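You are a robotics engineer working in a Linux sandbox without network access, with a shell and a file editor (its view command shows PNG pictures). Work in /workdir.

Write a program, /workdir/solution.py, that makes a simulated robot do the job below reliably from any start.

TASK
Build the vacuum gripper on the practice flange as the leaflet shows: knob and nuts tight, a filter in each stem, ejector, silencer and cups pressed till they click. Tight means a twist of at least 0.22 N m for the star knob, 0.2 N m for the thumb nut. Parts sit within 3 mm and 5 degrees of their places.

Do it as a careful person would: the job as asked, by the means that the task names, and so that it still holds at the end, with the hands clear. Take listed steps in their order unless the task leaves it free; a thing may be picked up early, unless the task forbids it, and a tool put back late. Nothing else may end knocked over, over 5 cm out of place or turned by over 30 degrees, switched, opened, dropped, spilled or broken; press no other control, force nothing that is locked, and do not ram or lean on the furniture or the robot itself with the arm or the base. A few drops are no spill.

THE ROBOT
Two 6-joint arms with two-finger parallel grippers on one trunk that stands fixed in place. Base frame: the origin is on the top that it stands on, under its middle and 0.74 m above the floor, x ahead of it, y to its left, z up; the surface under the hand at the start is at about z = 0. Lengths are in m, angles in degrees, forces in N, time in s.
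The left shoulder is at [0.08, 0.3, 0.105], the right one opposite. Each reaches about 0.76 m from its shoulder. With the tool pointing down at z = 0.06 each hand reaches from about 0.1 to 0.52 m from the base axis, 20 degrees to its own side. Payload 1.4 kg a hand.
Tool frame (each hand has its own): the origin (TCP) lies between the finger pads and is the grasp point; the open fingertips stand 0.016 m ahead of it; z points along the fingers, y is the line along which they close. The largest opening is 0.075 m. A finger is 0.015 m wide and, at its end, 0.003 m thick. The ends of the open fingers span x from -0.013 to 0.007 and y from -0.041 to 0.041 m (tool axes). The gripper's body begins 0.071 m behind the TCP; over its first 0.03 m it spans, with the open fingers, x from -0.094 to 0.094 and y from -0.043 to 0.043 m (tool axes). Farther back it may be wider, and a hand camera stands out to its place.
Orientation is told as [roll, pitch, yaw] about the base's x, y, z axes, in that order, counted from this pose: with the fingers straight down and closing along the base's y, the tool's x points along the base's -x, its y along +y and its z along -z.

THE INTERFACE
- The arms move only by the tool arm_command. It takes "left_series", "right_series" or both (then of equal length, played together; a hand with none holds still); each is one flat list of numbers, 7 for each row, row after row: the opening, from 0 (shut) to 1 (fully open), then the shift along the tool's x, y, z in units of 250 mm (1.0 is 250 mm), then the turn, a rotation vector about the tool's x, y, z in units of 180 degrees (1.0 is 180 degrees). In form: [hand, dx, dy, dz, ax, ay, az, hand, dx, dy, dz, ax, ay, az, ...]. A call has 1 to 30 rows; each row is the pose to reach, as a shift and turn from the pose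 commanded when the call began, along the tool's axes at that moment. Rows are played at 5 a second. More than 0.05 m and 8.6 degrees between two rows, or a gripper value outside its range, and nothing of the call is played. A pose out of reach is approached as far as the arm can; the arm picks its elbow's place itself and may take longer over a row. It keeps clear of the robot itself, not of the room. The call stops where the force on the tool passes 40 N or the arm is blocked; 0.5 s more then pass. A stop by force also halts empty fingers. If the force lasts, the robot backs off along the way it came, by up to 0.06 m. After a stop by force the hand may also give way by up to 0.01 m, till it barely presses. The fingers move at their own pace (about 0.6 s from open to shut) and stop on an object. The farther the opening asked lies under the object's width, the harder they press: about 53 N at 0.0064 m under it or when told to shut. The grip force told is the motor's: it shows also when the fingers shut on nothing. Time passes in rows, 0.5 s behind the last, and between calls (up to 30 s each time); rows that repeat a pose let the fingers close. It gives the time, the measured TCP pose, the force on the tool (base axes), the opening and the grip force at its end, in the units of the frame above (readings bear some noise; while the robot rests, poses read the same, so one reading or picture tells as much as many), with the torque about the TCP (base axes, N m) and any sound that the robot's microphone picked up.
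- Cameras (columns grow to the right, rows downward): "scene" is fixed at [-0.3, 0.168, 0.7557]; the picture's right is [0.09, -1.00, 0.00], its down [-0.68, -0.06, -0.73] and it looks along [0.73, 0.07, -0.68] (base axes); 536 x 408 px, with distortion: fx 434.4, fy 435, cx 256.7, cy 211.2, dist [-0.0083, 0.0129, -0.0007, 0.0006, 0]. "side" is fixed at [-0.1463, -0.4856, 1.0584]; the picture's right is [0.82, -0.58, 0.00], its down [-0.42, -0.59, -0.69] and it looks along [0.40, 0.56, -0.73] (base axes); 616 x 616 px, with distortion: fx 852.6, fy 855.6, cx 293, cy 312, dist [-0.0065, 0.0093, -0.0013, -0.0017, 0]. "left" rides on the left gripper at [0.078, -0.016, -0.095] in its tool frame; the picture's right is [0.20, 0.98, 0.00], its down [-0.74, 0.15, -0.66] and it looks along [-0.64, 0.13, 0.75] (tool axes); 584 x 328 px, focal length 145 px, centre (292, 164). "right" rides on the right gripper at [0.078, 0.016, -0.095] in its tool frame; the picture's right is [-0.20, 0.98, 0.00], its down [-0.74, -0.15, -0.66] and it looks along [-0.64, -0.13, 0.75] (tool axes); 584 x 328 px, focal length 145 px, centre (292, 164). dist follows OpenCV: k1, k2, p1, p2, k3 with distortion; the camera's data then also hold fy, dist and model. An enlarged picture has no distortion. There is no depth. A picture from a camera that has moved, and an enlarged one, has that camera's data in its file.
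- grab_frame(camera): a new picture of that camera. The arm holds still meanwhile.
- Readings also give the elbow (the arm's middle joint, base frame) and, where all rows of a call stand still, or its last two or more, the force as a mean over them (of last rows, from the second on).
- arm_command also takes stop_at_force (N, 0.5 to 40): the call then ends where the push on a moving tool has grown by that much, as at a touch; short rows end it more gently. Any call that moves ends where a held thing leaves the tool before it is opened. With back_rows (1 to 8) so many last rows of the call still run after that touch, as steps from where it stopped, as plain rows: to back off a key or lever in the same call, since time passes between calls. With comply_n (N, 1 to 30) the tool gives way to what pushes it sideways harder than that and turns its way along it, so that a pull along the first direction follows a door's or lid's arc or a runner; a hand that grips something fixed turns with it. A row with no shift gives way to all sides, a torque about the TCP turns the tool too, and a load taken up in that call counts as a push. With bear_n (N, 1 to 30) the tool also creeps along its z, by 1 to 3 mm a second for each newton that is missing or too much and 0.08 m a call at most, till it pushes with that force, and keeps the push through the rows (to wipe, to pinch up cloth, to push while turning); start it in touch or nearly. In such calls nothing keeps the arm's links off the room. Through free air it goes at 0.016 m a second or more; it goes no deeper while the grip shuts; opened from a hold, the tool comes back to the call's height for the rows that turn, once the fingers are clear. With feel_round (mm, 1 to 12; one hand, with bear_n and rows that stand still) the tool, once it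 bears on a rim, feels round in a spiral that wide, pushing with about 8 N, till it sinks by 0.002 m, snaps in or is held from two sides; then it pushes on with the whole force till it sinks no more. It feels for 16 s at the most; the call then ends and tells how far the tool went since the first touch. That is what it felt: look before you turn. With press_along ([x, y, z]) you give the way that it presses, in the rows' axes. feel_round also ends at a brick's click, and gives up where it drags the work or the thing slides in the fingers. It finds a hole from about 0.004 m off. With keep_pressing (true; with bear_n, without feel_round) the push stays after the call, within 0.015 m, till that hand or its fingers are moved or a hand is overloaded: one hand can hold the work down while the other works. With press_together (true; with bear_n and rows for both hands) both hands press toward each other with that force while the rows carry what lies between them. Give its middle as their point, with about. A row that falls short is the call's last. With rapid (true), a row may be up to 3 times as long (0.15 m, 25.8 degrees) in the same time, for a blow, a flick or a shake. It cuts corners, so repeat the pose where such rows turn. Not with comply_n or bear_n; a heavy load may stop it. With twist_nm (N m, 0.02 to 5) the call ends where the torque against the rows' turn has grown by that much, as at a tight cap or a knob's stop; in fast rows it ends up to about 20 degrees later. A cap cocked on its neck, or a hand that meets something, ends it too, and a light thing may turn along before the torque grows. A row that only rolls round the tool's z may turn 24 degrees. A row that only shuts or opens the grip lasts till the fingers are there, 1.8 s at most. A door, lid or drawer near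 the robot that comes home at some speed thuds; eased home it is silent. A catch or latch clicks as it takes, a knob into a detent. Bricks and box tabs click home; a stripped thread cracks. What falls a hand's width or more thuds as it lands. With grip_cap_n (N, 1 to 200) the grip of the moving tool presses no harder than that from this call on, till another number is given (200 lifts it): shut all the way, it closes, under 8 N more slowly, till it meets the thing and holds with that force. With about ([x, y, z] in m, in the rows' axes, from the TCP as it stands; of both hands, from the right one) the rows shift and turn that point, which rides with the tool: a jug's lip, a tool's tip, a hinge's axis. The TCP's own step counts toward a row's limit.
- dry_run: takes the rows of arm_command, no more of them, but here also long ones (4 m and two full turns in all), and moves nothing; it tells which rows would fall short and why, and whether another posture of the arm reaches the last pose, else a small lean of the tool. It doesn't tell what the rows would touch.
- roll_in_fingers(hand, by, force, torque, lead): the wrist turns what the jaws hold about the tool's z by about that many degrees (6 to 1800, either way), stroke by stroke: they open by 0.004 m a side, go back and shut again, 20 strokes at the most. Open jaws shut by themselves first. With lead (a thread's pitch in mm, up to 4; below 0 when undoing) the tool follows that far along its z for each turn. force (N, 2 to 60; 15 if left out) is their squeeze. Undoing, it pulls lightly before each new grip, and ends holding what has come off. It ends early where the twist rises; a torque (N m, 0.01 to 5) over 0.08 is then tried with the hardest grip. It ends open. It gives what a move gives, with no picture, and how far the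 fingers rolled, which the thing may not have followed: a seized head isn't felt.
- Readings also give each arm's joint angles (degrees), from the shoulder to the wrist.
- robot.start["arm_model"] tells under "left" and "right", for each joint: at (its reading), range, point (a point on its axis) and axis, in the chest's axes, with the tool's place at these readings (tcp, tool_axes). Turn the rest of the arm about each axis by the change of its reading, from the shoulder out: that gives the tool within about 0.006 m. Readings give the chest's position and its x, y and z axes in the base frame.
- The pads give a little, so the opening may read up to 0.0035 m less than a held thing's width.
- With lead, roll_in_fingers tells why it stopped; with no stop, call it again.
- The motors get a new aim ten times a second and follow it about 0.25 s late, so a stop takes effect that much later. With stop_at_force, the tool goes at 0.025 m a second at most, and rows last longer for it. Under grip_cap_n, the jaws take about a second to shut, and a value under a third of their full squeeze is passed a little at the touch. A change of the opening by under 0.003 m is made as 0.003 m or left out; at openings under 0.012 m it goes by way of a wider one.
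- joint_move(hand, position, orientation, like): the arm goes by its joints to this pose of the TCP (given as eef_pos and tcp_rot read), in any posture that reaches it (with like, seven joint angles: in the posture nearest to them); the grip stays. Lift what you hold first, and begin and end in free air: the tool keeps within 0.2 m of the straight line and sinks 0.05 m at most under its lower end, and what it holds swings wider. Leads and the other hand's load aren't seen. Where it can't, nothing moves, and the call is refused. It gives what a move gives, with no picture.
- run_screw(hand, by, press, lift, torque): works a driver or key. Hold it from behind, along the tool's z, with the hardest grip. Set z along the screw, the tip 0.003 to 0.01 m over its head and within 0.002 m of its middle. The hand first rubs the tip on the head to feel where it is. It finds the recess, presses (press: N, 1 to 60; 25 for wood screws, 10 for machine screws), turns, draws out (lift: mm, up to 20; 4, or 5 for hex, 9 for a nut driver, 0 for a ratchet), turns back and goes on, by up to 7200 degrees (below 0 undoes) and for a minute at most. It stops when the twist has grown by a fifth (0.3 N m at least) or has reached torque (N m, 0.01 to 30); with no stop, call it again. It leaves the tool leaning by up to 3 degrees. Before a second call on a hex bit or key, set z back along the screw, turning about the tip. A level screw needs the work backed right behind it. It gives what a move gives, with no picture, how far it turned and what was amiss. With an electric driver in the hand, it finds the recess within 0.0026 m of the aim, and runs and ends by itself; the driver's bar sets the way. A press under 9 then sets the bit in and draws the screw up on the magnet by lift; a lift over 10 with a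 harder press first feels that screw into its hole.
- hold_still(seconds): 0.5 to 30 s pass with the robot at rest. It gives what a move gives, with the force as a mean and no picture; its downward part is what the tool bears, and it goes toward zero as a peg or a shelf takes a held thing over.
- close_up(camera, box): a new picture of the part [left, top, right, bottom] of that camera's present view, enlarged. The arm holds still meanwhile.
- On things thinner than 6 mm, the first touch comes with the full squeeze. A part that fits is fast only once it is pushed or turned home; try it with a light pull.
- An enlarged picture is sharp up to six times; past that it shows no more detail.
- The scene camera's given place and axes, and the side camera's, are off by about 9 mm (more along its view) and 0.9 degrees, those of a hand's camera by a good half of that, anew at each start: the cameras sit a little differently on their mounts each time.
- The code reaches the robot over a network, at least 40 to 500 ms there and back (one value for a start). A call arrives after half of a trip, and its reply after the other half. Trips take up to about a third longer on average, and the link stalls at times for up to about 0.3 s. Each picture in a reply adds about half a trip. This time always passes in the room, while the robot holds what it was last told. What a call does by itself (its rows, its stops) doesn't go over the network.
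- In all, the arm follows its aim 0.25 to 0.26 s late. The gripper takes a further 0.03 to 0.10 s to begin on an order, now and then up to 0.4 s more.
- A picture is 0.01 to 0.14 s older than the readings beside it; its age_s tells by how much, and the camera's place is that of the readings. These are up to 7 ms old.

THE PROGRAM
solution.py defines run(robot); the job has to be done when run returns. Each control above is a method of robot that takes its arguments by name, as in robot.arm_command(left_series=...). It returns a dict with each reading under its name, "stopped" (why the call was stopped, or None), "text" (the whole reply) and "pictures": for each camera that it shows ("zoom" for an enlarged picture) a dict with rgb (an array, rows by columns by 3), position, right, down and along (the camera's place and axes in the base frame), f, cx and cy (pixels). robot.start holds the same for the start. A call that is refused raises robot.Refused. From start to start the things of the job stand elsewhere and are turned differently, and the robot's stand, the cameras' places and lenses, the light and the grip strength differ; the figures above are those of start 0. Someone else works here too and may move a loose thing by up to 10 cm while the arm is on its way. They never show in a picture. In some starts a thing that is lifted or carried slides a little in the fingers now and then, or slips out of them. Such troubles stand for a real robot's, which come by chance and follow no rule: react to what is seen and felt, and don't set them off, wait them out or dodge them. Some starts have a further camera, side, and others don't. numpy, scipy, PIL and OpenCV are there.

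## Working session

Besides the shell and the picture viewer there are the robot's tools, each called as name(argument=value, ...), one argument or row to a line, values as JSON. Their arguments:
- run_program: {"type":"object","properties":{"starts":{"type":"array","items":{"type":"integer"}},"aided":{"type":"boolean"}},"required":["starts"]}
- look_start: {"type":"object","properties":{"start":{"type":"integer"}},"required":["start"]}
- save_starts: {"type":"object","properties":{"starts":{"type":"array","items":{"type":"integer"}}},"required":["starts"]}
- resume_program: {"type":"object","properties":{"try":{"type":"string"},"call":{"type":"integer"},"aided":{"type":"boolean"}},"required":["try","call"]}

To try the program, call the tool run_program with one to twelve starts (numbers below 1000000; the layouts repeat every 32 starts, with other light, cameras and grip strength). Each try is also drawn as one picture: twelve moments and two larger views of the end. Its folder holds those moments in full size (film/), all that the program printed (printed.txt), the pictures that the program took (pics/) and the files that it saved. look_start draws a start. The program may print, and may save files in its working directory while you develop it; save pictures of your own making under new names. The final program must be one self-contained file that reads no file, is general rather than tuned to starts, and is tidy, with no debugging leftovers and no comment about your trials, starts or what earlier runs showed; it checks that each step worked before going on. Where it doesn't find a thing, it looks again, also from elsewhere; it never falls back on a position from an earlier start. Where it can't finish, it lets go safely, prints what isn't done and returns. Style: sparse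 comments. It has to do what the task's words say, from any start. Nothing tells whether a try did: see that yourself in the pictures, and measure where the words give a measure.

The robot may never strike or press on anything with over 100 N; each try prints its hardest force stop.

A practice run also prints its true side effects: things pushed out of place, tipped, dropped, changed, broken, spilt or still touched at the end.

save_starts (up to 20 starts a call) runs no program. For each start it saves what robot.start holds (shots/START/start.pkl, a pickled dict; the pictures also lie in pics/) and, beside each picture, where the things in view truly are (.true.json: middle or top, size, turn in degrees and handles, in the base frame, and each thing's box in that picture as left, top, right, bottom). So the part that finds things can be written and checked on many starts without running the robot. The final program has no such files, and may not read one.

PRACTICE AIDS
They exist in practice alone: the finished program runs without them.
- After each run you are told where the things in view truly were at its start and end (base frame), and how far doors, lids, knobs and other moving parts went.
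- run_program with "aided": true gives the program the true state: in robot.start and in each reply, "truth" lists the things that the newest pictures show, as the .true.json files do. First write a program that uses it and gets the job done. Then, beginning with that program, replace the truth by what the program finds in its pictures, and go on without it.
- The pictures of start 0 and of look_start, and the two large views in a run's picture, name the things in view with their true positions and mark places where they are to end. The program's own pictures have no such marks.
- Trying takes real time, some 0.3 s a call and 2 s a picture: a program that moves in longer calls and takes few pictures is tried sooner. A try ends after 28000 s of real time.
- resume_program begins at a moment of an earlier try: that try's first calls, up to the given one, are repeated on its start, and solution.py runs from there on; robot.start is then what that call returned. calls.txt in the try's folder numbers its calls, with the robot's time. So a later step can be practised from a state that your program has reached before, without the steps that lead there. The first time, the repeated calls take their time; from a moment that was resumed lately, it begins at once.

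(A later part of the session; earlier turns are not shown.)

```bash
cd /workdir && cat src/skills.py
```

```text
# ---------------------------------------------------------------- handling one part

STATIONS = [(0, -0.03), (0.2, 0.03), (-0.25, -0.05), (0.16, -0.15), (-0.27, 0.12), (0.36, -0.08), (0, -0.2), (0.4, 0.08),
            (-0.42, 0), (0.36, -0.25), (-0.25, -0.2), (0, 0.12)]
ASIDES, BACKS = (0, 0.05, -0.05, 0.1, -0.1), (0.02, 0.06, -0.04, 0.1, 0.15, 0.2, 0.25, 0.3, -0.08)
PECKS = np.array([(0, 0)] * 3 + [(1.1, 0), (-1.1, 0), (0, 1.1), (0, -1.1), (1.5, 1.5), (-1.5, -1.5), (1.5, -1.5), (-1.5, 1.5)]) * MM
SEEN, UNSEEN = 0.45, 0.3
LEANING = spread(1.2, 0.7, 11)


def in_hand(along, across, swing):
    """Spread of a held part: it may sit off along and across the pads (mm) and swing between them (degrees)."""
    return np.diag([along * MM, across * MM, along * MM, *np.radians([0.5, swing, 0.5])])


class Worker:
    """One arm that finds, takes and fits parts."""

    def __init__(self, cell, arm):
        self.cell, self.arm = cell, arm
        self.fitted, self.leaflet_fit, self.begun = cell.all('flange'), 0.0, False
        self.home = self.taken_at = None
        self.pockets = [(kind, pose(np.array(at) * MM)) for kind, at in POCKETS]

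    def bodies(self, *but):
        return [t.body() for t in self.cell.things if t not in but and t is not self.arm.held]

    def loose(self, kind=None):
        return [t for t in self.cell.things if kind in (None, t.kind) and t not in self.fitted and t is not self.arm.held]

    def go(self, T, width=None):
        if width is not None:
            self.arm.grip = width / OPENING
        self.arm.play(Room(self.arm, self.bodies()).route(self.arm.joints(T)))

    def look(self, part, margin=0.025, camera=None, play=None, things=None):
        """The part's support in a close-up, or None if too little of it shows."""
        suspect = part
        if play is None and part.parent in self.loose('tray'):
            suspect, play = part.parent, spread(4, 0, 0, 2)
        elif play is None and part is self.arm.held:
            play = in_hand(3, 1 if part.kind == 'cup' else 0.3, 5)
        elif play is None:
            play = spread(5, 0.3, 0.2, 4 * (part.kind in OBLONG or toppled(part.T)))
        at, radius = apply(part.T, part.shape.top * UP / 2), part.shape.radius if camera else min(part.shape.radius, 0.05)
        view = self.cell.snap(camera or self.arm.camera, at, radius + margin)
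        if part is self.arm.held and not camera:
            self.follow_slide(view, part)
        return self.cell.match(view, suspect, play, things).get(part)

    def follow_slide(self, view, part):
        """A held part that doesn't show in its place is sought lower down, as far as the fingers could still hold it."""
        belief, tool, before = self.cell.belief, self.arm.T, (part.local, self.cell.belief.P.copy())
        if self.cell.fit(view, [part], wide=False).support[0] > 0.55:
            return
        down, found = -tool[2, :3] * [1, 0, 1], []
        belief.loosen(part, np.column_stack([in_hand(1, 0.3, 1.5), np.r_[0.0025 * down, 0, 0, 0]]))
        for drop in np.arange(0, min(part.shape.top - PARTS[part.kind].floor, 0.021), 0.005):
            part.local = pose(drop * down) @ before[0]
            fit = self.cell.fit(view, [part])
            found.append((fit.support[0] * min(1, fit.count[0] / 40) - 5 * drop, drop, inv(tool) @ fit.bodies[0].T))
        note('   slid', np.array([f[0] for f in found]))
        support, _, part.local = max(found)
        if support < 0.6:
            part.local, belief.P = before

    def look_again(self, part, camera=None):
        """Looks for a part alone, which may have shifted or come to lean in its pocket."""
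        return self.look(part, 0.04, camera, LEANING if part.parent else None, [part])

    def overlook(self, p, height=0.14, target=None):
        """Takes the hand's camera to where it sees a point, or as much as it can of a target there."""
        arm, room, found = self.arm, Room(self.arm, self.bodies()), []
        for aside, back, tilt in itertools.product(ASIDES if target else [0], BACKS, np.radians([5, 20, 35, -10])):
            T = pose(p * [1, 1, 0] + rz(arm.bearing(p)) @ [-back, aside, height], tool_axes(arm.bearing(p), tilt))
            if room.strain(T, OPENING, limit=0.2) < 0.2:
                share = arm.would_see(T, target, self.bodies()) if target else 1
                found.append((share - math.hypot(back, aside), len(found), T))
                if share > 0.75:
                    break
        if not found:
            raise Trouble('a place cannot be overlooked')
        if target: note('  overlook', len(found), '%.2f %.2f' % (found[0][0], max(found)[0]), show(max(found)[2]))
        self.go(max(found)[2], OPENING)

    def lacking(self):
        return [kind for kind, count in COUNTS.items() if len(self.cell.all(kind)) < count]

    def forget(self, thing):
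        if thing.kind == 'tray':
            self.pockets = [(t.kind, t.local) for t in self.cell.things if t.parent is thing]
        self.cell.forget(thing)

    def scan(self, camera, around):
        """Looks over a camera's whole view, drops what has gone and takes in what is new."""
        cell = self.cell
        view = cell.snap(camera)
        seen = cell.match(view)
        if self.leaflet_fit < 0.6:
            fit, T = find_leaflet(cell, view)
            note('leaflet', camera.name, '%.2f' % fit, show(T))
            trust = fit * (1 if camera in cell.fixed else 0.5)
            if fit > 0.33 and trust > self.leaflet_fit:
                self.leaflet_fit, cell.leaflets = trust, [T]
        for thing in self.loose():
            if thing in cell.things and seen.get(thing, 1) < SEEN and view.free(view.project(thing.p)):
                support = self.look_again(thing, camera)
                if support is not None and support < UNSEEN and not thing.parent:
                    note('gone', thing.kind, show(thing.T))
                    self.forget(thing)
        leads = []
        for kind in self.lacking():
            view.T = camera.T
            if kind in RESTS and self.begun:
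                leads += self.leads(view, kind, around) if cell.all('tray') else []
            elif kind in STOCK:
                for T in candidates(cell, view, kind, COUNTS[kind] + 2):
                    thing = kind in self.lacking() and confirm(cell, camera, kind, T)
                    if thing: note('found', kind, camera.name, show(thing.T))
                    for rider, local in self.pockets if thing and kind == 'tray' else ():
                        cell.add(rider, local.copy(), thing, spread(0.4, 0.2, 0.2))
        for lead in leads:
            self.follow(lead)

    def leads(self, view, kind, around):
        """Bodies that a camera takes for parts of a kind that have gone astray. Pale ones show only from near."""
        if RESTS[kind].colour == 'pale':
            view = self.cell.snap(view.camera, around, 0.11)
            self.cell.match(view)
        fits = (identify(self.cell, view.camera, kind, p) for p in stray_patches(self.cell, view, kind))
        return [fit.bodies[0] for fit in itertools.islice(filter(None, fits), COUNTS[kind] - len(self.cell.all(kind)))]

    def follow(self, lead):
        """Looks down on a lead from near, and takes the part in as it shows from there."""
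        if lead.kind in self.lacking():
            with contextlib.suppress(Trouble):
                self.overlook(lead.middle(), lead.middle()[2] + 0.08, lead)
            self.cell.look(self.arm.camera)
            fit = identify(self.cell, self.arm.camera, lead.kind, lead.middle(), 5 if RESTS[lead.kind].colour == 'pale' else -10)
            if fit:
                admit(self.cell, fit)
                note('found stray', lead.kind, show(self.cell.things[-1].T))

    def search(self, near=None):
        """Looks for what is lacking, from one place after another."""
        places = [apply(self.fitted[0].T, [x, y, 0]) for x, y in STATIONS]
        if near is not None:
            places = sorted(places + [near * [1, 1, 0]], key=lambda p: math.hypot(*(p - near)[:2]))
        for p in places:
            if not self.lacking():
                return
            try:
                self.overlook(p)
            except Trouble:
                continue
            for camera in [self.arm.camera] + self.cell.fixed:
                if self.lacking() or len(self.cell.leaflets) > 1:
                    self.scan(camera, p)

    def lose(self, part):
        place, tray = part.p, part.parent if part.parent in self.loose('tray') else None
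        self.forget(tray if tray and (self.look(tray, camera=self.arm.camera) or 0) < SEEN else part)
        self.search(place)
        raise Trouble(f'the {part.kind} was not where it had been')

    def take(self, part, hold):
        """Comes down on a part and shuts the fingers on it."""
        arm, sizes, before = self.arm, PARTS[part.kind], part.T @ hold
        self.go(raised(before, HOVER), sizes.opening)
        if (self.look(part, 0.055) or 0) < SEEN and part not in self.fitted and (self.look_again(part) or 0) < UNSEEN:
            self.lose(part)
        if (np.linalg.norm(gap(before, part.T @ hold).reshape(2, 3), axis=1) > (0.012, 0.15)).any():
            raise Trouble(f'the {part.kind} has shifted')
        arm.line(raised(part.T @ hold, 0.027))
        arm.settle(raised(part.T @ hold, 0.025), 0.003, 1)
        self.look(part)
        arm.line(part.T @ hold)
        arm.settle(part.T @ hold, 0.0015)
        note('take', part.kind, gap(arm.T, part.T @ hold)[:3] * 1e3, arm.force)
        arm.set_width(0, grip_cap_n=15 if part.kind == 'cup' else 200)
        if not 0.75 * sizes.width < arm.width < sizes.width + 0.008:
            raise Trouble(f'the fingers missed the {part.kind}')
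        self.home = Seat(part.kind, part.local, part.parent, sizes.entry if part.parent else 0.0)
        self.home.grip, self.taken_at = Grip(0, hold), arm.T
        local = inv(arm.T) @ part.T
        square = rot(np.cross(local[:3, :3] @ hold[:3, 1], [0, 1, 0]))
        self.cell.belief.attach(part, arm.tool, pose(local[:3, 3] * [1, 0, 1], square @ local[:3, :3]), in_hand(1.2, 0.3, 1.5))
        arm.held = part
        note('took', part.kind, arm.width, show(part.local))

    def lift(self, part):
        arm = self.arm
        arm.line(pose(0.015 * (UP if toppled(part.T) else part.T[:3, 2])) @ arm.T, 0.005)
        arm.rise(HOVER - 0.015)
        if self.home.parent in self.loose('tray'):
            self.cell.belief.loosen(self.home.parent, spread(0.3, 0, 0, 0.1))
        self.look(part)
        note('lifted', show(part.local), arm.force)

    def insert(self, part, seat):
        """Lowers the held part into its seat, lined up by eye; where it meets a rim, it tries again a little aside."""
        arm, entry = self.arm, seat.entry
        rest = PARTS[part.kind].rest if seat.final else 0.0

        def over(height, aside=(0, 0)):
            T = seat.T @ pose(R=rz(seat.grip.turn)) @ inv(part.local)
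            return pose(rz(math.atan2(T[1, 1], T[0, 1]) - math.pi / 2) @ [*aside, height]) @ T

        def depth():
            note('  at', show(inv(seat.T) @ part.T), arm.force)
            return part.p[2] - seat.p[2]

        self.go(arm.drawn_in(over(entry + APPROACH), 0.012))
        self.look(part, 0.06)
        for attempt, aside in enumerate(PECKS):
            if entry:
                arm.line(over(entry + 0.007, aside))
                arm.settle(over(entry + 0.005, aside), 0.001, 1)
                for camera in self.cell.fixed if attempt == 1 or part.kind in OBLONG else ():
                    self.look(part, camera=camera)
                for _ in range(2):
                    self.look(part)
                    if arm.off(over(entry + 0.005, aside)) < 0.0007:
                        break
                    arm.settle(over(entry + 0.005, aside), 0.0007)
                note('  over', depth())
                arm.line(over(entry - 0.010, aside), 0.0025)
                if depth() > entry - 0.004:
                    continue
            arm.line(over(rest - 0.005, aside), 0.003)
            if depth() < rest + 0.0025 or not entry:
                return arm.line(raised(arm.T, -0.002))
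        arm.line(over(entry + 0.02))
        raise Trouble(f'the {part.kind} does not go in')

    def put_back(self, part):
        """Returns the held part to where it was taken: by eye, or else as the hand stood then."""
        try:
            self.arm.rise(0.03)
            self.insert(part, self.home)
        except Trouble:
            self.go(raised(self.taken_at, HOVER))
            self.arm.settle(raised(self.taken_at, self.home.entry + 0.01), 0.001)
            self.arm.line(self.taken_at, 0.004)

    def leave(self, seat):
        """From here on the held part counts as standing in the seat."""
        part, self.arm.held = self.arm.held, None
        oblong = part.kind in OBLONG
        if seat.parent:
            local = seat.local @ pose(R=rz(seat.grip.turn))
            height = np.clip(part.p[2] - seat.p[2], 0, PARTS[part.kind].rest if seat.final else 0)
            self.cell.belief.attach(part, seat.parent, raised(local, height), spread(0.4, 2, 1, 1.2 * oblong))
        else:
            R = seat.T[:3, :3] if toppled(seat.T) else rz(yaw_of(part.T))
            self.cell.belief.attach(part, None, pose([*part.p[:2], seat.p[2]], R), spread(3, 0.3, 0.2, 2 * oblong))

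    def let_go(self, kind):
        self.arm.set_width(PARTS[kind].opening)
        self.arm.rise(0.035)

    def screw(self, seat):
        """Runs the gripped part down its thread, stroke by stroke, and tightens it."""
        arm, part, grip = self.arm, seat.part, seat.grip
        (pitch, tight), opening = THREADS[part.kind], PARTS[part.kind].opening
        hold = inv(part.local)
        self.leave(seat)

        def at(angle, push=0.0):
            return arm.joints(raised(seat.T @ pose(R=rz(grip.turn - angle)) @ hold, part.local[2, 3] - seat.local[2, 3] - push))

        def arc(a, b, push=0.0):
            return [at(angle, push) for angle in (*np.linspace(a, b, 2 + int(abs(b - a) / 0.13))[1:], b)]

        def turned():
            y = (seat.T @ pose(R=rz(grip.turn)) @ hold)[:3, 1]
            return (math.atan2(y[1], y[0]) - math.atan2(arm.T[1, 1], arm.T[0, 1]) + 1) % (2 * math.pi) - 1

        snug = False
        for stroke in range(round(9 * 2 * math.pi / grip.stroke) + 4):
            angle, twists = 0.0, []
            if not snug:
                snug = arm.play(arc(0, grip.stroke, 0.001), twist_nm=0.25) or arm.twist(seat.p) > 0.25
                angle = turned()
            while snug and angle < grip.stroke - (0.07 if twists else min(1.0, grip.stroke / 2)):
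                angle += 0.07
                arm.play([at(angle)] * 2)
                twists.append(arm.twist(seat.p))
                if np.mean(([0] + twists)[-2:]) > tight or len(twists) >= 10 and np.mean(twists[-6:]) > 0.73 * tight:
                    note('tight', np.array(twists))
                    return arm.play([at(turned())])
                snug = len(twists) < 6 or np.mean(twists[-4:]) > 0.12
            note('stroke', stroke, '%.0f' % math.degrees(angle), snug, '%.2f' % arm.twist(seat.p), np.array(twists), arm.force, arm.width, show(part.local))
            part.local[2, 3] = max(seat.local[2, 3], part.local[2, 3] - pitch * angle / (2 * math.pi))
            self.cell.belief.loosen(part, spread(0, 0.3))
            if twists:
                arm.play([at(turned())])
            arm.set_width(opening)
            hold = grip.hold
            arm.play(arc(angle, 0)[1::2] + [at(0)] * 2, rapid=True)
            if stroke % 5 < 2:
                self.look(part, play=spread(0.3, 3, 1))
                arm.play([at(0)] * 2)
            arm.set_width(0)
            if arm.width < 0.75 * PARTS[part.kind].width:
                raise Trouble(f'the fingers missed the {part.kind}')
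        raise Trouble(f'the {part.kind} does not get tight')

    def press(self, seat):
        """Presses the gripped part home; if it slides in the fingers instead, their tips press on its top."""
        arm, part, cell = self.arm, seat.part, self.cell
        self.leave(seat)
        arm.set_width(0, grip_cap_n=200)
        arm.press(seat.p)
        if not cell.clicked():
            self.let_go(part.kind)
            self.look(part, play=spread(0.5, 3, 2))
            hold = seat.grip.hold
            tips = pose(part.p + (part.shape.top - PARTS[part.kind].floor) * UP, rz(yaw_of(part.T))) @ hold
            arm.set_width(0.026 if part.kind == 'cup' else 0.004)
            arm.settle(raised(tips, 0.006), 0.001)
            arm.line(raised(tips, -0.006 if part.kind == 'cup' else -0.002), 0.002)
            arm.press(seat.p)
            arm.rise(0.012)
        if not cell.clicked():
            raise Trouble(f'the {part.kind} does not click')

    def drag(self, keeper, way):
        """Hooks a keeper that lies too far to be gripped and draws it nearer."""
        arm = self.arm

        def hook(height):
            return hook_pose(arm, hook_point(arm, keeper) + height * UP, *way.angles)

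        for _ in range(3):
            self.go(nudged(hook(0.05), np.r_[-0.03 * rz(arm.bearing(keeper.p))[:, 0], 0, 0, 0]), 0.03)
            if (self.look(keeper, 0.07) or 0) < UNSEEN and (self.look(keeper, 0.03) or 0) < UNSEEN:
                self.lose(keeper)
            before, way = way.angles, plan_drag(arm, keeper, self.bodies(keeper), way.play / 2, way.angles[2])
            if not way:
                raise Trouble('the keeper cannot be hooked')
            if np.abs(np.subtract(before, way.angles)).max() < 0.2:
                break
        arm.set_width(0)
        arm.line(hook(0.022))
        arm.settle(hook(0.02), 0.001, 1)
        self.look(keeper, 0.04)
        arm.settle(hook(0.015), 0.001)
        arm.line(hook(0), 0.004)
        dip, shift = 0.0, (hook_point(arm, keeper) - way.tips[0]) * [1, 1, 0]
        for tip in way.tips[1:]:
            arm.line(nudged(eased(arm, way.tips[0], tip, *way.angles), np.r_[shift - dip * UP, 0, 0, 0]), 0.007)
            dip = np.clip(dip + 0.6 * (apply(arm.T, HOOK)[2] - tip[2]), 0, 0.006)
            note('  drawn', tip * 1e3, apply(arm.T, HOOK) * 1e3, arm.force)
        arm.line(nudged(arm.T, np.r_[-0.012 * arm.T[:3, 2] + 0.004 * UP, 0, 0, 0]), 0.004)
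        arm.rise(0.04)
        self.cell.forget(keeper)
        self.search(way.end[:3, 3])

    def tug(self, keeper, angles):
        """Pinches a keeper's corner and draws it along its rest, to where it can be hooked."""
        arm = self.arm

        def corner(back, height=0.0):
            return raised(corner_pose(arm, keeper, angles, back), height)

        self.go(corner(0.06, 0.04), TUG_OPENING)
        if (self.look(keeper, 0.07) or 0) < UNSEEN and (self.look(keeper, 0.03) or 0) < UNSEEN:
            self.lose(keeper)
        arm.line(corner(0.035, 0.021))
        arm.settle(corner(0.035, 0.017), 0.001)
        self.look(keeper, 0.04)
        angles = plan_tug(arm, keeper, self.bodies(keeper))
        if not angles:
            raise Trouble('the keeper cannot be pinched')
        arm.line(corner(0.02, 0.002), 0.005)
        self.look(keeper, 0.04)
        note('  tug', np.degrees(angles), show(keeper.T), gap(arm.T, corner(0))[:3] * 1e3)
        arm.line(corner(0), 0.004)
        note('  tug', gap(arm.T, corner(0))[:3] * 1e3)
        arm.set_width(0, grip_cap_n=8)
        note('  pinched', arm.width, arm.force)
        with contextlib.suppress(Trouble):
            arm.line(corner(TUG), 0.004)
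        note('  tugged', arm.width, arm.force)
        arm.set_width(TUG_OPENING)
        arm.line(corner(TUG + 0.025, 0.004), 0.006)
        arm.rise(0.04)
        self.cell.forget(keeper)
        self.search(keeper.p)

    def shove(self, part, move):
        """Slides a part along the bench, pinched or ahead of the shut fingers, and finds it again."""
        arm = self.arm

        def at(offset):
            shift = (part.p - move.place) * [1, 1, 0]
            if np.linalg.norm(shift) > 0.012:
                raise Trouble(f'the {part.kind} has shifted')
            return pose(shift + offset) @ move.start

        self.go(at(move.off), move.opening)
        support = self.look(part, 0.055)
        if support is not None and support < UNSEEN:
            self.lose(part)
        arm.settle(at(0.6 * move.off), 0.002)
        self.look(part, 0.04)
        arm.line(at(0), 0.006)
        arm.set_width(0, grip_cap_n=15)
        note('  pinched', arm.width, gap(arm.T, at(0))[:3] * 1e3, arm.force)
        with contextlib.suppress(Trouble):
            arm.line(at(move.way), 0.005)
        note('  shoved', arm.width, gap(arm.T, at(move.way))[:3] * 1e3, arm.force)
        arm.set_width(move.opening)
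        arm.line(at(move.way + move.off))
        self.forget(part)
        self.search(part.p + move.way)
```

```bash
cd /workdir && cat src/room.py; sed -n 1,293p src/arm.py
```

```text
# ---------------------------------------------------------------- room for the arm

def balls(a, b, radius, n):
    return np.linspace([*a, radius], [*b, radius], n)


def placed(T, local):
    return np.column_stack([apply(T, local[:, :3]), local[:, 3]])


def lowest(spheres):
    return (spheres[:, 2] - spheres[:, 3]).min()


def apart(a, b):
    return (np.linalg.norm(a[:, None, :3] - b[:, :3], axis=2) - a[:, 3:] - b[:, 3]).min()


def rims(spheres, eye, margin):
    """For each ball, points round its outline as seen from the eye."""
    sight = spheres[:, :3] - eye
    a = np.cross(sight, [0.1, 0.2, 1])
    b = np.cross(sight, a)
    turn = np.linspace(0, 2 * math.pi, 12, endpoint=False)[:, None, None]
    ring = np.cos(turn) * a / np.linalg.norm(a, axis=1)[:, None] + np.sin(turn) * b / np.linalg.norm(b, axis=1)[:, None]
    return np.moveaxis(spheres[:, :3] + ring * (spheres[:, 3:] + margin), 0, 1)


def finger_balls():
    z, x0, x1, y0, y1 = np.array(FINGER, float).T
    out = []
    for at in (11.5, 5, -2, -10, -18, -28, -38, -52):
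        a, b, inner, outer = (np.interp(at, z, side) for side in (x0, x1, y0, y1))
        r = (outer - inner) / 2
        out.append(balls((a + r, inner + r, at), (b - r, inner + r, at), r, math.ceil((b - a) / (r + 5))))
    return np.vstack(out) * MM


FINGER_BALLS = finger_balls()
PALM_BALLS = np.vstack([balls((x, -32, -76), (x, 32, -76), 18, 4) for x in (-6, -31, -57, -82)]
                       + [balls((-44, 0, -105), (-44, 0, -150), 34, 3), [(-85, 0, -102, 22)]]) * MM
MAST = np.vstack([balls((0, 0, 0.01), (0, 0, 0.06), 0.052, 3), balls((-0.01, 0, 0.11), (-0.16, 0, 0.54), 0.028, 16),
                  [(-0.15, 0, 0.6, 0.04), (-0.11, 0, 0.66, 0.11)]])
WRIST_MOTOR = np.array([-0.06, 0, 0.06])


def body_balls(hand):
    """The hand behind its fingers, and its camera, as balls (x, y, z, radius) in the tool frame."""
    camera = camera_place(hand)
    return np.vstack([PALM_BALLS, balls((-0.015, 0, -0.135), camera, 0.01, 7), [*camera, 0.019]])


def sole_balls(hand):
    """What meets the table first when the hand leans: the palm's corners, the fingers' heels and the camera."""
    corners = [(x, s * y, z, 0) for s in (-1, 1) for x, y, z in ((-94, 43, -71), (8, 43, -71), (-91, 23, -51))]
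    return np.vstack([np.array(corners) * MM, [*camera_place(hand), 0.0145]])


def link_balls(hand, q):
    """Balls for the column and upper arm, and for the forearm and wrist."""
    base, shoulder, elbow, wrist, cross, _ = chain(hand, q)[0]
    crook = elbow + rz(q[0]) @ ry(q[1] + q[2]) @ [-0.06, 0, 0]
    motor = wrist + rz(q[0]) @ ry(q[1:4].sum()) @ WRIST_MOTOR
    heel, aside = base * [1, 1, 0.3], np.array([0, 0.06, 0])
    return (np.vstack([balls(heel - aside, heel + aside, 0.048, 2), balls(heel, base, 0.048, 3), balls(shoulder, elbow, 0.038, 7)]),
            np.vstack([balls(elbow, crook, 0.052, 2), balls(crook, wrist, 0.036, 6), balls(wrist, cross, 0.044, 3), [[*motor, 0.05]]]))


SAFE_LOW = np.maximum(LOW, np.radians([-180, -180, 32, -180, -180, -180]))
LIFTS = np.radians([6, 12, 20, 30])
TUCKED = np.radians([[5, 85, 80, 0], [-22, 75, 85, 0]])


class Room:
    """What an arm has to keep clear of, as boxes with rounded edges. A strain is 0 with room to spare and 1 at a touch."""

    def __init__(self, arm, bodies):
        self.arm = arm
        solids = [(b.T, s) for b in list(bodies) + arm.cell.furniture() for s in b.shape.solids]
        spheres = np.vstack([MAST] + [a.balls() for a in arm.cell.arms if a.parked and a is not arm])
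        self.centres = np.vstack([[apply(T, s.centre) for T, s in solids], spheres[:, :3]])
        self.axes = np.array([T[:3, :3] for T, _ in solids] + [np.eye(3)] * len(spheres))
        self.sizes = np.array([[*(s.half - s.corner), (s.z1 - s.z0) / 2, s.corner, 0] for _, s in solids]
                              + [[0, 0, 0, 0, r + 0.012] for r in spheres[:, 3]])
        self.body, self.sole, self.things = body_balls(arm.hand), sole_balls(arm.hand), slice(len(solids))

    def gaps(self, spheres, among=slice(None)):
        """From each box (rows) to each ball (columns)."""
        sizes = self.sizes[among]
        d = np.abs((spheres[:, :3] - self.centres[among, None]) @ self.axes[among]) - sizes[:, None, :3]
        x, y, z = d[..., 0], d[..., 1], d[..., 2]
        flat = np.hypot(np.maximum(x, 0), np.maximum(y, 0)) + np.minimum(np.maximum(x, y), 0) - sizes[:, 3:4]
        return np.hypot(np.maximum(flat, 0), np.maximum(z, 0)) + np.minimum(np.maximum(flat, z), 0) - sizes[:, 4:] - spheres[:, 3]

    def clearance(self, points, among=slice(None)):
        return self.gaps(np.column_stack([points, np.zeros(len(points))]), among).min(0)

    def crowding(self, q, T, width, margins, load=None):
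        """The strain of the arm and what it carries, given the margins wanted for the fingers and for the rest."""
        finger = FINGER_BALLS + [0, width / 2, 0, 0]
        tips = np.vstack([finger, finger * [1, -1, 1, 1]] + ([] if load is None else [load]))
        hand = placed(T, np.vstack([tips, self.body]))
        margin = np.where(np.arange(len(hand)) < len(tips), *margins)
        upper, fore = link_balls(self.arm.hand, q)
        coarse = self.gaps(np.vstack([placed(T, np.array([[-0.02, 0, -0.05, 0.17]])), upper[-5:], fore]))
        gaps = self.gaps(hand, coarse[:, 0] < 0).min(0, initial=1.0)
        level = lowest(placed(T, self.sole) if load is None else hand) / margins[1]
        own = min(apart(hand[len(tips):], upper) - 0.017, apart(hand[:len(tips)], upper[2:]) - 0.01) / 0.022
        return 1 - min(1.0, (gaps / margin).min(), level, coarse[:, 1:].min() / 0.035, own)

    def strain(self, T, width, rises=(0.0,), limit=math.inf):
        """The strain of a working pose and of those above it, with the joints' limits and the errors of a stretched elbow."""
        worst = 0.0
        for rise in rises:
            U = raised(T, rise)
            q = self.arm.tool.joints_for(U)
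            slack = -1.0 if q is None else min(3 * (q - SAFE_LOW)[2], (q - LOW).min() * 3, (HIGH - q).min() * 4) / 0.6
            if slack < 0 or any(np.abs(q - refused).max() < 0.08 for refused in self.arm.refused):
                return math.inf
            unsure = q[2] < 0.75 and (abs(self.arm.tool.true_joints(q) - q)[2] - 0.22) / 0.08
            worst = max(worst, 1 - slack, 0.25 - 0.57 * (q - SAFE_LOW)[2], unsure, self.crowding(q, U, width, (0.008, 0.018)))
            if worst > limit:
                break
        return worst

    def route(self, goal):
        """Joint vectors that lead to the goal with room to spare: straight, or by way of raised ones."""
        arm = self.arm
        load = np.zeros((0, 4))
        if arm.held:
            points = apply(arm.held.local, arm.held.shape.points[::1 + len(arm.held.shape.points) // 80])
            load = np.column_stack([points, np.zeros(len(points))])
        width = arm.width if arm.held else max(arm.width, arm.grip * OPENING)
        outs, ins = ([q] + [q - [0, a, 0, 0, 0, 0] for a in LIFTS] + [np.r_[q[0], tuck, q[5]] for tuck in TUCKED] for q in (arm.aim, goal))
        stations, known = outs + ins, {}
        tips = [forward(arm.hand, q) for q in stations]

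        def length(a, b):
            d = gap(tips[a], tips[b])
            return max(np.linalg.norm(d[:3]) / 0.04, np.linalg.norm(d[3:]) / 0.135)

        def strains(a, b):
            if (a, b) not in known:
                n = math.ceil(1.6 * length(a, b)) + 1
                path = np.linspace(stations[a], stations[b], n + 1)[1:n + (b != len(outs))]
                known[a, b] = [self.crowding(q, arm.tool.model(q), width, (0.03, 0.035), load) for q in path]
            return known[a, b]

        def legs(i, j):
            stops = list(dict.fromkeys([0, i, len(outs) + j, len(outs)]))
            return list(zip(stops, stops[1:]))

        best = (math.inf, None, None)
        ways = [legs(i, j) for i in range(len(outs)) for j in range(len(ins))]
        for rows, way in sorted((sum(length(*leg) + 1 for leg in way), way) for way in ways):
            if rows > best[0]:
                break
            met = np.array([0.0] + [s for leg in way for s in strains(*leg)])
            best = min(best, (rows + 40 * (met ** 4).sum() + 300 * (met > 0.9).sum(), met.max(), way))
        note('route', best[2], 'cost %.0f worst %.2f' % best[:2])
        if best[1] > max(1, self.crowding(arm.aim, arm.tool.model(arm.aim), width, (0.03, 0.035), load)):
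            raise Trouble('there is no free way')
        return [stations[b] for _, b in best[2] for _ in range(2)]


# ---------------------------------------------------------------- the arms and the cameras

OPENING = 0.075
SHAKE = np.radians([0.8, 0.8, -1.0, 1.0, 0.5, 0.5])
FRICTION = np.radians([0.2, 0.35, 0.35, 0.35, 0.2, 0.2])
STIFFNESS = np.array([80, 80, 80, 10, 10, 10.0])
MOST_BIAS = math.radians(1.3)
PRESSES = (19, 21.5, 24, 26.5, 29, 31)
FADE = [1.1, -1.0, 0.9, -0.8, 0.7, -0.6, 0.5, -0.35, 0.2, 0, 0]
LEAFLET = pose([0, 0, 0.139], rx(math.radians(60)))
WALL = pose([0, 0.51, 0])


def shares(hand, a, b, pace):
    """Shares of the way between two joint vectors that keep each row within the robot's limits."""
    n = 8 if np.abs(a - b).max() > 0.1 else 1
    probes = [forward(hand, a + (b - a) * k / n) for k in range(n + 1)]
    steps = np.array([gap(A, B) for A, B in zip(probes, probes[1:])])
    rows = max(np.linalg.norm(steps[:, :3], axis=1).max() / 0.04, np.linalg.norm(steps[:, 3:], axis=1).max() / 0.135)
    n = max(1, math.ceil(n * rows / pace))
    return np.arange(1, n + 1) / n


class Arm:
    def __init__(self, cell, hand):
        self.cell, self.hand, self.grip, self.held, self.parked, self.refused = cell, hand, 1.0, None, False, []
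        belief, start = cell.belief, cell.robot.start
        self.tool = Tool(hand, *self.reading(start))
        belief.add(self.tool, self.tool.first_spread())
        self.camera = belief.add(Camera(hand, start['pictures'][hand], self.tool), spread(3.5, 3.5, 0.5, 0.5))
        self.fingers = [belief.add(Thing(kind, np.eye(4), self.tool), spread(0.1)) for kind in ('finger+', 'finger-')]
        self.take(start)
        self.bias = np.zeros(6)
        self.resume()

    def reading(self, reply):
        h = self.hand
        read, told = pose(reply[h + '_eef_pos'], rpy_to_R(reply[h + '_tcp_rot'])), joints_of(h, reply[h + '_joint angles'])
        q = inverse(h, read)
        return read, q if q is not None and np.abs(q - told).max() < 0.01 else told

    def take(self, reply):
        h = self.hand
        self.cell.belief.moved(self.tool, *self.reading(reply))
        self.width = reply[h + '_gripper_width']
        self.force, self.torque = np.array(reply[h + '_wrist_force']), np.array(reply[h + '_wrist_torque'])
        for finger, sign in zip(self.fingers, (1, -1)):
            finger.local[1, 3] = sign * self.width / 2

    def resume(self):
        """The robot has taken its measured pose for the commanded one."""
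        self.command, self.aim = self.tool.read, self.tool.q - self.bias

    @property
    def T(self):
        return self.tool.T

    def bearing(self, p):
        return math.atan2(p[1] - foot(self.hand)[1], p[0] - foot(self.hand)[0])

    def away(self, p):
        return math.hypot(*(p - foot(self.hand))[:2])

    def balls(self):
        return np.vstack([*link_balls(self.hand, self.tool.q), placed(self.T, body_balls(self.hand))])

    def would_see(self, T, target, bodies):
        """The share of a target that the hand's camera would have in sight from a pose, with the fingers open."""
        lens, eye, points = self.camera.lens, T @ self.camera.local, apply(target.T, target.shape.points)
        fingers = [Body(f.kind, T @ pose([0, sign * OPENING / 2, 0])) for f, sign in zip(self.fingers, (1, -1))]
        depth, _ = first_hits(bodies + fingers, eye[:3, 3], points - eye[:3, 3])
        framed = (np.abs(lens.pixels(apply(inv(eye), points)) - lens.c) < lens.c - 15).all(1)
        return (framed & (depth > 0.98)).mean()

    def twist(self, p):
        """Torque on the tool about the upright through a point."""
        return float((self.torque + np.cross(self.tool.p - p, self.force))[2])

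    def joints(self, T):
        q = self.tool.joints_for(T)
        if q is None or (q < LOW).any() or (q > HIGH).any():
            raise Trouble('a pose lies out of reach')
        return q

    def play(self, path, width=None, **options):
        """Commands a row for each joint vector, more where they lie far apart. True if a twist ended it."""
        if width is not None:
            self.grip = min(1.0, width / OPENING)
        rows, pace = [], 2 if options.get('rapid') else 1
        for a, b in zip([self.aim, *path], path):
            rows += [a + (b - a) * s for s in shares(self.hand, a + self.bias, b + self.bias, pace)]
        for k in range(0, len(rows), 30):
            series = []
            for q in rows[k:k + 30]:
                D = inv(self.command) @ forward(self.hand, q + self.bias)
                series += [self.grip, *(D[:3, 3] / 0.25), *(rotvec(D[:3, :3]) / math.pi)]
            reply = self.cell.call('arm_command', **{self.hand + '_series': [round(float(v), 6) for v in series]}, **options)
            self.command, self.aim = forward(self.hand, q + self.bias), q
            stopped = reply['stopped'] or reply.get(self.hand + ' hand out of reach, approached as far as the arm can')
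            if stopped:
                if 'measured one' not in stopped:
                    self.take_stand(reply)
                if 'would meet' in stopped:
                    self.refused.append(q)
                self.resume()
                if 'twist_nm' in options and 'torque' in stopped:
                    return True
                raise Trouble(f'the arm stopped ({stopped})')
        if self.held and self.width < 0.6 * PARTS[self.held.kind].width:
            raise Trouble(f'the {self.held.kind} left the fingers')
        return False

    def take_stand(self, reply):
        """Makes the measured pose the commanded one, after a call that left the two apart."""
        h = self.hand
        with contextlib.suppress(Trouble):
            self.cell.call('joint_move', hand=h, position=reply[h + '_eef_pos'], orientation=reply[h + '_tcp_rot'],
                           like=reply[h + '_joint angles'])

    def straight(self, T, step):
        start = self.tool.model(self.aim)
        d = gap(start, T)
        n = max(1, math.ceil(max(np.linalg.norm(d[:3]) / step, np.linalg.norm(d[3:]) / 0.1)))
        return [self.joints(between(start, T, k / n)) for k in range(1, n + 1)]

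    def line(self, T, step=0.012):
        """A straight move, each joint led by as much as its friction holds it back."""
        path = self.straight(T, step)
        lead = FRICTION * np.tanh((path[-1] - self.tool.q) / FRICTION)
        self.play([q + lead for q in path + path[-1:]])

    def off(self, T):
        return np.linalg.norm(gap(self.T, T)[:3] * [1, 1, 0.4])

    def settle(self, T, within, tries=2):
        """Goes to a near pose with a fading shake, which leaves the joints in the middle of their friction."""
        for _ in range(tries):
            if self.off(T) < within:
                return
            *path, q = self.straight(T, 0.012)
            self.play(path + [q + a * SHAKE for a in FADE])
            miss = np.clip(self.bias + 0.7 * (q - self.tool.q), -MOST_BIAS, MOST_BIAS) - self.bias
            self.bias, self.aim = self.bias + miss, self.aim - miss

    def set_width(self, width, **options):
        self.play([self.aim], width, **options)

    def drawn_in(self, T, most):
        """The pose, drawn back as far as the arm's reach demands."""
        for drawn in np.arange(0, most, 0.005):
            U = pose(-drawn * rz(self.bearing(T[:3, 3]))[:, 0]) @ T
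            with contextlib.suppress(Trouble):
                self.joints(U)
                return U
        raise Trouble('a pose lies out of reach')

    def rise(self, height):
        try:
            goal = self.drawn_in(raised(self.T, height), 0.1)
        except Trouble:
            self.play([self.aim - [0, height / 0.35, 0, 0, 0, 0]])
        else:
            self.line(goal)

    def give(self, q, at):
        """How far the joints' springs yield for each newton that pushes up at a point."""
        points, axes, _ = chain(self.hand, q)
        return -turns(axes, at - points)[2] / STIFFNESS

    def can_press(self, T, at):
        """Whether the command for the hardest push from a pose stays near it, and clear of the arm itself."""
        q = self.tool.joints_for(T)
        if q is None:
            return False
        far = q + PRESSES[-1] * self.give(q, at)
        clear = apart(placed(forward(self.hand, far), body_balls(self.hand)), link_balls(self.hand, far)[0]) > 0.022
        return clear and abs(far - q)[3:5].max() < 0.35 and (far > LOW).all() and (far < HIGH).all()

    def press(self, at):
        """Pushes down at a point with growing force, through the joints' springs, till a click."""
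        rest, before = self.tool.q - self.bias, 0
        give = self.give(rest, at)
        for force in PRESSES:
            self.play([rest + f * give for f in (*np.arange(before + 4, force, 4), force, force)])
            before = force
            note('press', force, self.force, self.width, self.cell.heard)
            if self.cell.clicked():
                break
        self.play([rest + f * give for f in (0.6 * before, 0.3 * before, 0)])


class Cell:
    """The robot, and what it believes about itself and the things around it."""

    def __init__(self, robot):
        self.robot, self.belief, self.things, self.heard = robot, Belief(), [], []
        self.leaflets = [pose([x, 0.26, 0]) for x in (-0.06, 0.09)]
        pictures = robot.start['pictures']
        self.arms = [Arm(self, hand) for hand in SIDE]
        self.fixed = [self.belief.add(Camera(name, pictures[name]), spread(6, 6, 0.6, 0.6))
                      for name in ('side', 'scene') if name in pictures]

    def call(self, name, **arguments):
        try:
            reply = getattr(self.robot, name)(**arguments)
        except self.robot.Refused as refusal:
            raise Trouble(f'{name} was refused ({refusal})') from None
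        if 'left_eef_pos' in reply:
            for arm in self.arms:
                arm.take(reply)
        if reply.get('heard'):
            self.heard.append(str(reply['heard']))
        return reply

    def clicked(self):
        return any('snap' in sound or 'click' in sound for sound in self.heard)

    def add(self, kind, local, parent, doubt):
        self.things.append(self.belief.add(Thing(kind, local, parent), doubt))
        return self.things[-1]

    def forget(self, thing):
        for rider in [t for t in self.things if t.parent is thing]:
            self.forget(rider)
        self.things.remove(thing)
        self.belief.remove(thing)

    def all(self, kind):
        return [t for t in self.things if t.kind == kind]

    def furniture(self):
        """The arms' plinths, the wall behind the flange, and the leaflet wherever it may stand."""
        bodies = [Body('plinth', pose(foot(hand) * [1, 1, 0])) for hand in SIDE]
        for flange in self.all('flange'):
            bodies += [Body('wall', flange.T @ WALL)] + [Body('leaflet', flange.T @ T @ LEAFLET) for T in self.leaflets]
        return bodies

    def hands(self, but=()):
        return [b for arm in self.arms for b in [f.body() for f in arm.fingers if f not in but] + [Body('palm', arm.T)]]

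    def view(self, camera, picture):
        view = View(picture, camera.lens.white)
        if camera.parent:
            self.belief.moved(camera.parent, camera.reading(view), camera.parent.q)
        view.camera, view.T = camera, camera.T
        spheres = [MAST] + [link_balls(a.hand, a.tool.q)[0] if a.camera is camera else a.balls() for a in self.arms]
        view.blocked = view.outlines(rims(np.vstack(spheres), camera.p, 0.008))
        return view

    def snap(self, camera, at=None, radius=0.05):
        if at is None:
            return self.view(camera, self.call('grab_frame', camera=camera.name)['pictures'][camera.name])
        box = camera.box(at + radius * np.vstack([np.eye(3), -np.eye(3)]), 6)
        return self.view(camera, self.call('close_up', camera=camera.name, box=box)['pictures']['zoom'])

    def in_view(self, view, scale=0.0):
        """The things in the picture that show with at least so many pixels to the millimetre."""
        def shows(thing):
            C = apply(inv(view.T) @ thing.T, thing.shape.points)
            return ((C[:, 2] > 0.03) & view.free(view.pixels(C)) & (view.f[0] * MM > scale * np.linalg.norm(C, axis=1))).any()
        return [t for t in self.things if shows(t)]

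    def fit(self, view, things, wide=True):
        others = [t.body() for t in self.in_view(view) if t not in things]
        return self.belief.fit(view, things, others + self.hands(things), wide)

    def match(self, view, suspect=None, play=None, things=None):
        """Takes in what the view shows, and gives the support of each thing that should show; none has any in an unsound fit.
        A suspect thing may have shifted by the given play."""
        things = things or self.in_view(view, 0.3)
        if not things:
            return {}
        fit = self.fit(view, things)
        k = things.index(suspect) if suspect in things else None
        if k is not None and fit.count[k] >= 12 and fit.support[k] < 0.8:
            before = self.belief.P.copy()
            self.belief.loosen(suspect, play)
            other = self.fit(view, things)
            note('   loosened', suspect.kind, '%.2f -> %.2f' % (fit.support[k], other.support[k]))
            if other.sound() and other.support[k] > max(0.55, fit.support[k] + 0.15):
                fit = other
            else:
                self.belief.P = before
        draw(fit, things)
        if fit.sound():
            self.belief.accept(fit)
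            view.T = view.camera.T
        return {t: s * fit.sound() for t, s, n in zip(things, fit.support, fit.count) if n >= 12}

    def look(self, camera, at=None, radius=0.05, **options):
        return self.match(self.snap(camera, at, radius), **options)
```

```bash
cd /workdir && grep -n "" runs/070_start195/notes.txt | sed -n '/shove right/,$p' | cut -c1-220 | head -70; sed -n 690,740p runs/070_start195/calls.txt | cut -c1-200; ls runs/070_start195 runs/070_start195/film
```

```text
976:[696 1046] shove right False ejector [340.3  40.1  11.7] [-179.    88.5   -1.1] [285.4  36.   15.5] [150.1   2.5 171. ] [78.95 -2.91  0.  ]
977:[696 1046] route [(0, 10), (10, 7)] cost 16 worst 0.52
978:[698 1063]    look right fram96/159 tray66/18 stem97/69 stem88/34 ejec87/114 x2 10 
979:[701 1069]    look right fram81/85 stem95/44 ejec81/111 x2 31 
980:[702 1072] STOP None stopped in row 7 (right hand): the force on the tool passed its limit at 42 N (the readings are from after the stop); the commanded pose is now the measured one
981:[702 1072] TROUBLE the arm stopped (stopped in row 7 (right hand): the force on the tool passed its limit at 42 N (the readings are from after the stop); the commanded pose is now the measured one)
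982:[705 1076] route [(0, 7)] cost 9 worst 0.00
983:[709 1088] route [(0, 7)] cost 10 worst 0.00
984:[712 1092]    look left fing57/140 fing92/206 x2 5 
985:[714 1093]    look left fing70/142 fing82/176 x2 6 
986:[715 1093]    look left flan89/311 fram95/500 keep77/95 keep92/55 cup91/99 nut95/118 tray96/90 stem65/178 stem77/184 stem68/178 filt97/39 filt97/37 knob100/22 stem50/124 cup98/157 x2 0 
987:[715 1093] route [(0, 7)] cost 4 worst 0.00
988:[719 1118] route [(0, 7)] cost 12 worst 0.00
989:[722 1123]    look right fing60/184 fing81/152 x2 3 
990:[724 1125]    look right fing76/138 fing71/145 x2 2 
991:[725 1125]    look right flan83/249 fram82/500 tray97/41 stem71/156 stem78/175 stem57/49 filt100/38 knob72/115 stem65/80 cup100/159 ejec93/143 x2 1 
992:[725 1125] route [(0, 7)] cost 6 worst 0.05
993:[727 1128]    look right flan91/191 fram91/500 tray100/90 stem64/186 stem84/177 stem50/86 filt100/39 knob57/114 ejec89/166 x2 0 
994:[727 1128] shove right False ejector [339.6  40.1  11.7] [-179.    88.6   -1.2] [284.7  36.   15.5] [150.1   2.5 171.1] [78.94 -3.01  0.  ]
995:[727 1128] route [(0, 10), (10, 7)] cost 16 worst 0.51
996:[729 1144]    look right fram95/156 tray95/20 stem93/72 stem89/55 ejec83/118 x2 6 
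997:[732 1150]    look right fram82/88 stem100/47 ejec85/115 x2 25 
998:[733 1153] STOP None stopped in row 6 (right hand): the force on the tool passed its limit at 47 N (the readings are from after the stop); the commanded pose is now the measured one
999:[733 1153] TROUBLE the arm stopped (stopped in row 6 (right hand): the force on the tool passed its limit at 47 N (the readings are from after the stop); the commanded pose is now the measured one)
1000:[736 1157] route [(0, 7)] cost 9 worst 0.00
1001:[740 1169] route [(0, 7)] cost 10 worst 0.00
1002:[743 1173]    look left fing74/137 fing91/206 x2 4 
1003:[745 1174]    look left fing74/145 fing83/176 x2 5 
1004:[746 1174]    look left flan91/310 fram96/500 keep78/91 keep91/47 cup93/101 nut100/118 tray96/98 stem58/179 stem67/185 stem68/178 filt94/39 filt100/37 knob100/18 stem54/128 cup98/159 x2 0 
1005:[746 1174] route [(0, 7)] cost 4 worst 0.00
1006:[750 1211] route [(0, 7)] cost 12 worst 0.00
1007:[753 1216]    look right fing62/183 fing82/152 x2 3 
1008:[755 1217]    look right fing68/140 fing67/146 x2 1 
1009:[756 1217]    look right flan84/249 fram83/500 tray100/42 stem71/156 stem79/173 stem46/39 filt100/38 knob72/115 stem62/80 cup100/170 ejec93/141 x2 1 
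1010:[756 1217] route [(0, 7)] cost 6 worst 0.06
1011:[758 1221]    look right flan90/189 fram92/500 tray100/92 stem68/185 stem83/177 stem53/91 filt100/38 filt100/12 knob58/112 ejec92/166 x2 1 
1012:[758 1221] shove right False ejector [339.6  40.   11.7] [-178.9   88.6   -1.2] [284.7  36.   15.5] [150.1   2.5 171.1] [78.94 -3.05  0.  ]
1013:[758 1221] route [(0, 10), (10, 7)] cost 16 worst 0.51
1014:[760 1250]    look right fram89/142 tray94/18 stem83/103 stem79/63 ejec91/92 x2 8 
1015:[763 1256]    look right fram96/66 stem97/42 ejec83/66 x2 9 
1016:[765 1259]   pinched 0.0 [-3.21 -0.67 -2.43] [-0.3 -0.1  0.4]
1017:[766 1264]   shoved 0.0 [-4.37  4.07 -2.32] [ 0.2  0.1 -0.3]
1018:[768 1266] route [(0, 1), (1, 7)] cost 14 worst 0.53
1019:[770 1270]    look right flan82/216 fram94/500 tray100/58 stem70/176 stem77/157 filt100/33 knob75/111 x2 3 
1020:[770 1270]    patch ejector [352.  52.  15.] 0.36
1021:[772 1270]    look side flan88/68 fram91/208 keep74/249 keep75/249 cup98/208 nut92/123 nut86/72 cup96/214 tray100/18 stem37/54 stem57/42 filt85/27 cup96/33 x2 0 
1022:[773 1270]    look scene flan94/199 fram96/500 keep81/249 keep72/250 cup100/168 nut100/132 nut97/90 tray100/75 stem80/110 stem94/179 stem87/181 filt100/39 sile98/88 knob69/107 stem37/103 cup100/174 x2 0 
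1023:[774 1270]    look scene stem82/107 x2 0 
1024:[774 1270] route [(0, 7)] cost 4 worst 0.00
1025:[776 1275]    look right flan97/91 fram91/254 keep66/249 keep60/225 stem62/160 knob50/36 x2 1 
1026:[777 1275]    look side flan88/68 fram90/208 keep74/249 keep74/249 cup97/208 nut92/123 nut87/72 cup96/214 tray94/19 stem55/54 stem56/44 filt86/30 cup96/33 x2 0 
1027:[778 1275]    look scene flan95/199 fram94/483 keep79/249 keep73/250 cup100/123 nut100/132 cup100/57 tray100/104 stem96/179 stem86/181 filt100/38 filt100/39 sile98/87 knob68/107 stem41/103 cup100/174 x2 0 
1028:[779 1275]    look scene stem82/107 x2 0 
1029:[779 1275] route [(0, 7)] cost 7 worst 0.18
1030:[781 1281]    look right flan54/116 fram90/500 cup100/162 nut100/61 tray100/168 stem68/35 stem73/184 stem100/16 filt100/38 filt100/39 filt100/36 sile100/92 knob54/108 stem78/56 cup95/181 x2 2 
1031:[781 1281]    patch ejector [356.  54.  15.] 0.34
1032:[782 1281]      guess 0.87/118 23 [355.23  57.97  10.13] lean 91 yaw -156
1033:[782 1281]   overlook 1 0.83 0.83 [342.5  42.5  90.1] [ 180.    20.  -129.5]
1034:[782 1281] route [(0, 12), (12, 7)] cost 11 worst 0.52
1035:[784 1286]    look right flan86/145 fram86/484 tray100/83 stem81/179 stem75/178 stem61/52 filt100/39 knob66/110 x2 1 
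1036:[786 1286]    look side flan88/68 fram91/209 keep74/249 keep75/249 cup96/208 nut92/123 nut86/72 cup96/214 tray93/15 stem48/54 stem66/42 filt74/27 cup96/33 x2 0 
1037:[787 1286]    look scene flan95/199 fram94/500 keep80/249 keep73/250 cup100/106 nut100/132 cup100/36 tray100/88 stem94/179 stem87/181 filt100/39 sile100/87 knob68/107 stem37/103 cup100/174 x2 0 
1038:[788 1286]    look scene stem81/107 x2 0 
1039:[788 1286] route [(0, 9), (9, 7)] cost 11 worst 0.39
1040:[790 1292]    look right flan89/229 fram95/500 keep60/250 tray97/47 stem68/183 stem93/161 stem66/167 filt100/37 knob67/108 stem83/37 x2 2 
1041:[791 1292]    look side flan88/68 fram93/146 keep74/249 keep74/249 cup95/208 nut92/123 nut90/72 cup96/214 stem41/31 stem62/43 cup96/33 x2 0 
1042:[792 1292]    look scene flan100/59 fram97/68 keep76/84 cup100/52 nut99/132 cup100/98 tray100/146 filt100/19 filt100/38 filt100/39 sile98/87 stem39/103 cup100/174 x2 0 
1043:[793 1292]    look scene stem81/107 x2 0 
1044:[793 1292] route [(0, 7)] cost 6 worst 0.00
1045:[795 1298]    look right flan77/216 fram88/134 cup98/175 cup93/89 nut97/130 nut99/127 tray100/170 stem80/139 filt100/38 filt100/38 filt100/38 sile98/97 knob64/70 cup96/191 x2 2 
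690 1041.3 s arm_command
691 1041.5 s close_up
692 1042.8 s arm_command
693 1043.0 s close_up
694 1043.3 s grab_frame
695 1045.7 s arm_command
696 1045.9 s grab_frame
697 1062.7 s arm_command
698 1062.8 s close_up
699 1066.2 s arm_command
700 1069.3 s arm_command
701 1069.5 s close_up
702 1071.7 s arm_command
703 1072.8 s arm_command
704 1073.9 s arm_command
705 1075.6 s arm_command
706 1078.3 s arm_command
707 1080.3 s arm_command
708 1084.7 s arm_command
709 1087.8 s arm_command
710 1090.5 s arm_command
711 1091.6 s arm_command
712 1091.8 s close_up
713 1093.1 s arm_command
714 1093.3 s close_up
715 1093.7 s grab_frame
716 1108.5 s arm_command
717 1110.4 s arm_command
718 1114.9 s arm_command
719 1118.0 s arm_command
720 1122.1 s arm_command
721 1123.2 s arm_command
722 1123.4 s close_up
723 1124.7 s arm_command
724 1124.9 s close_up
725 1125.3 s grab_frame
726 1127.6 s arm_command
727 1127.8 s grab_frame
728 1143.8 s arm_command
729 1144.0 s close_up
730 1147.3 s arm_command
731 1150.4 s arm_command
732 1150.6 s close_up
733 1152.7 s arm_command
734 1153.8 s arm_command
735 1155.1 s arm_command
736 1156.6 s arm_command
737 1159.4 s arm_command
738 1161.3 s arm_command
739 1165.9 s arm_command
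740 1169.0 s arm_command
runs/070_start195:
calls.txt
ck_290.pkl
ck_351.pkl
ck_588.pkl
ck_684.pkl
film
film.png
fits
log.pkl
notes.txt
pics
printed.txt
solution.py
texts.txt

runs/070_start195/film:
00_0s.png
01_78s.png
02_232s.png
03_369s.png
04_734s.png
05_858s.png
06_917s.png
07_1004s.png
08_1277s.png
09_1300s.png
10_1339s.png
11_1370s.png
```

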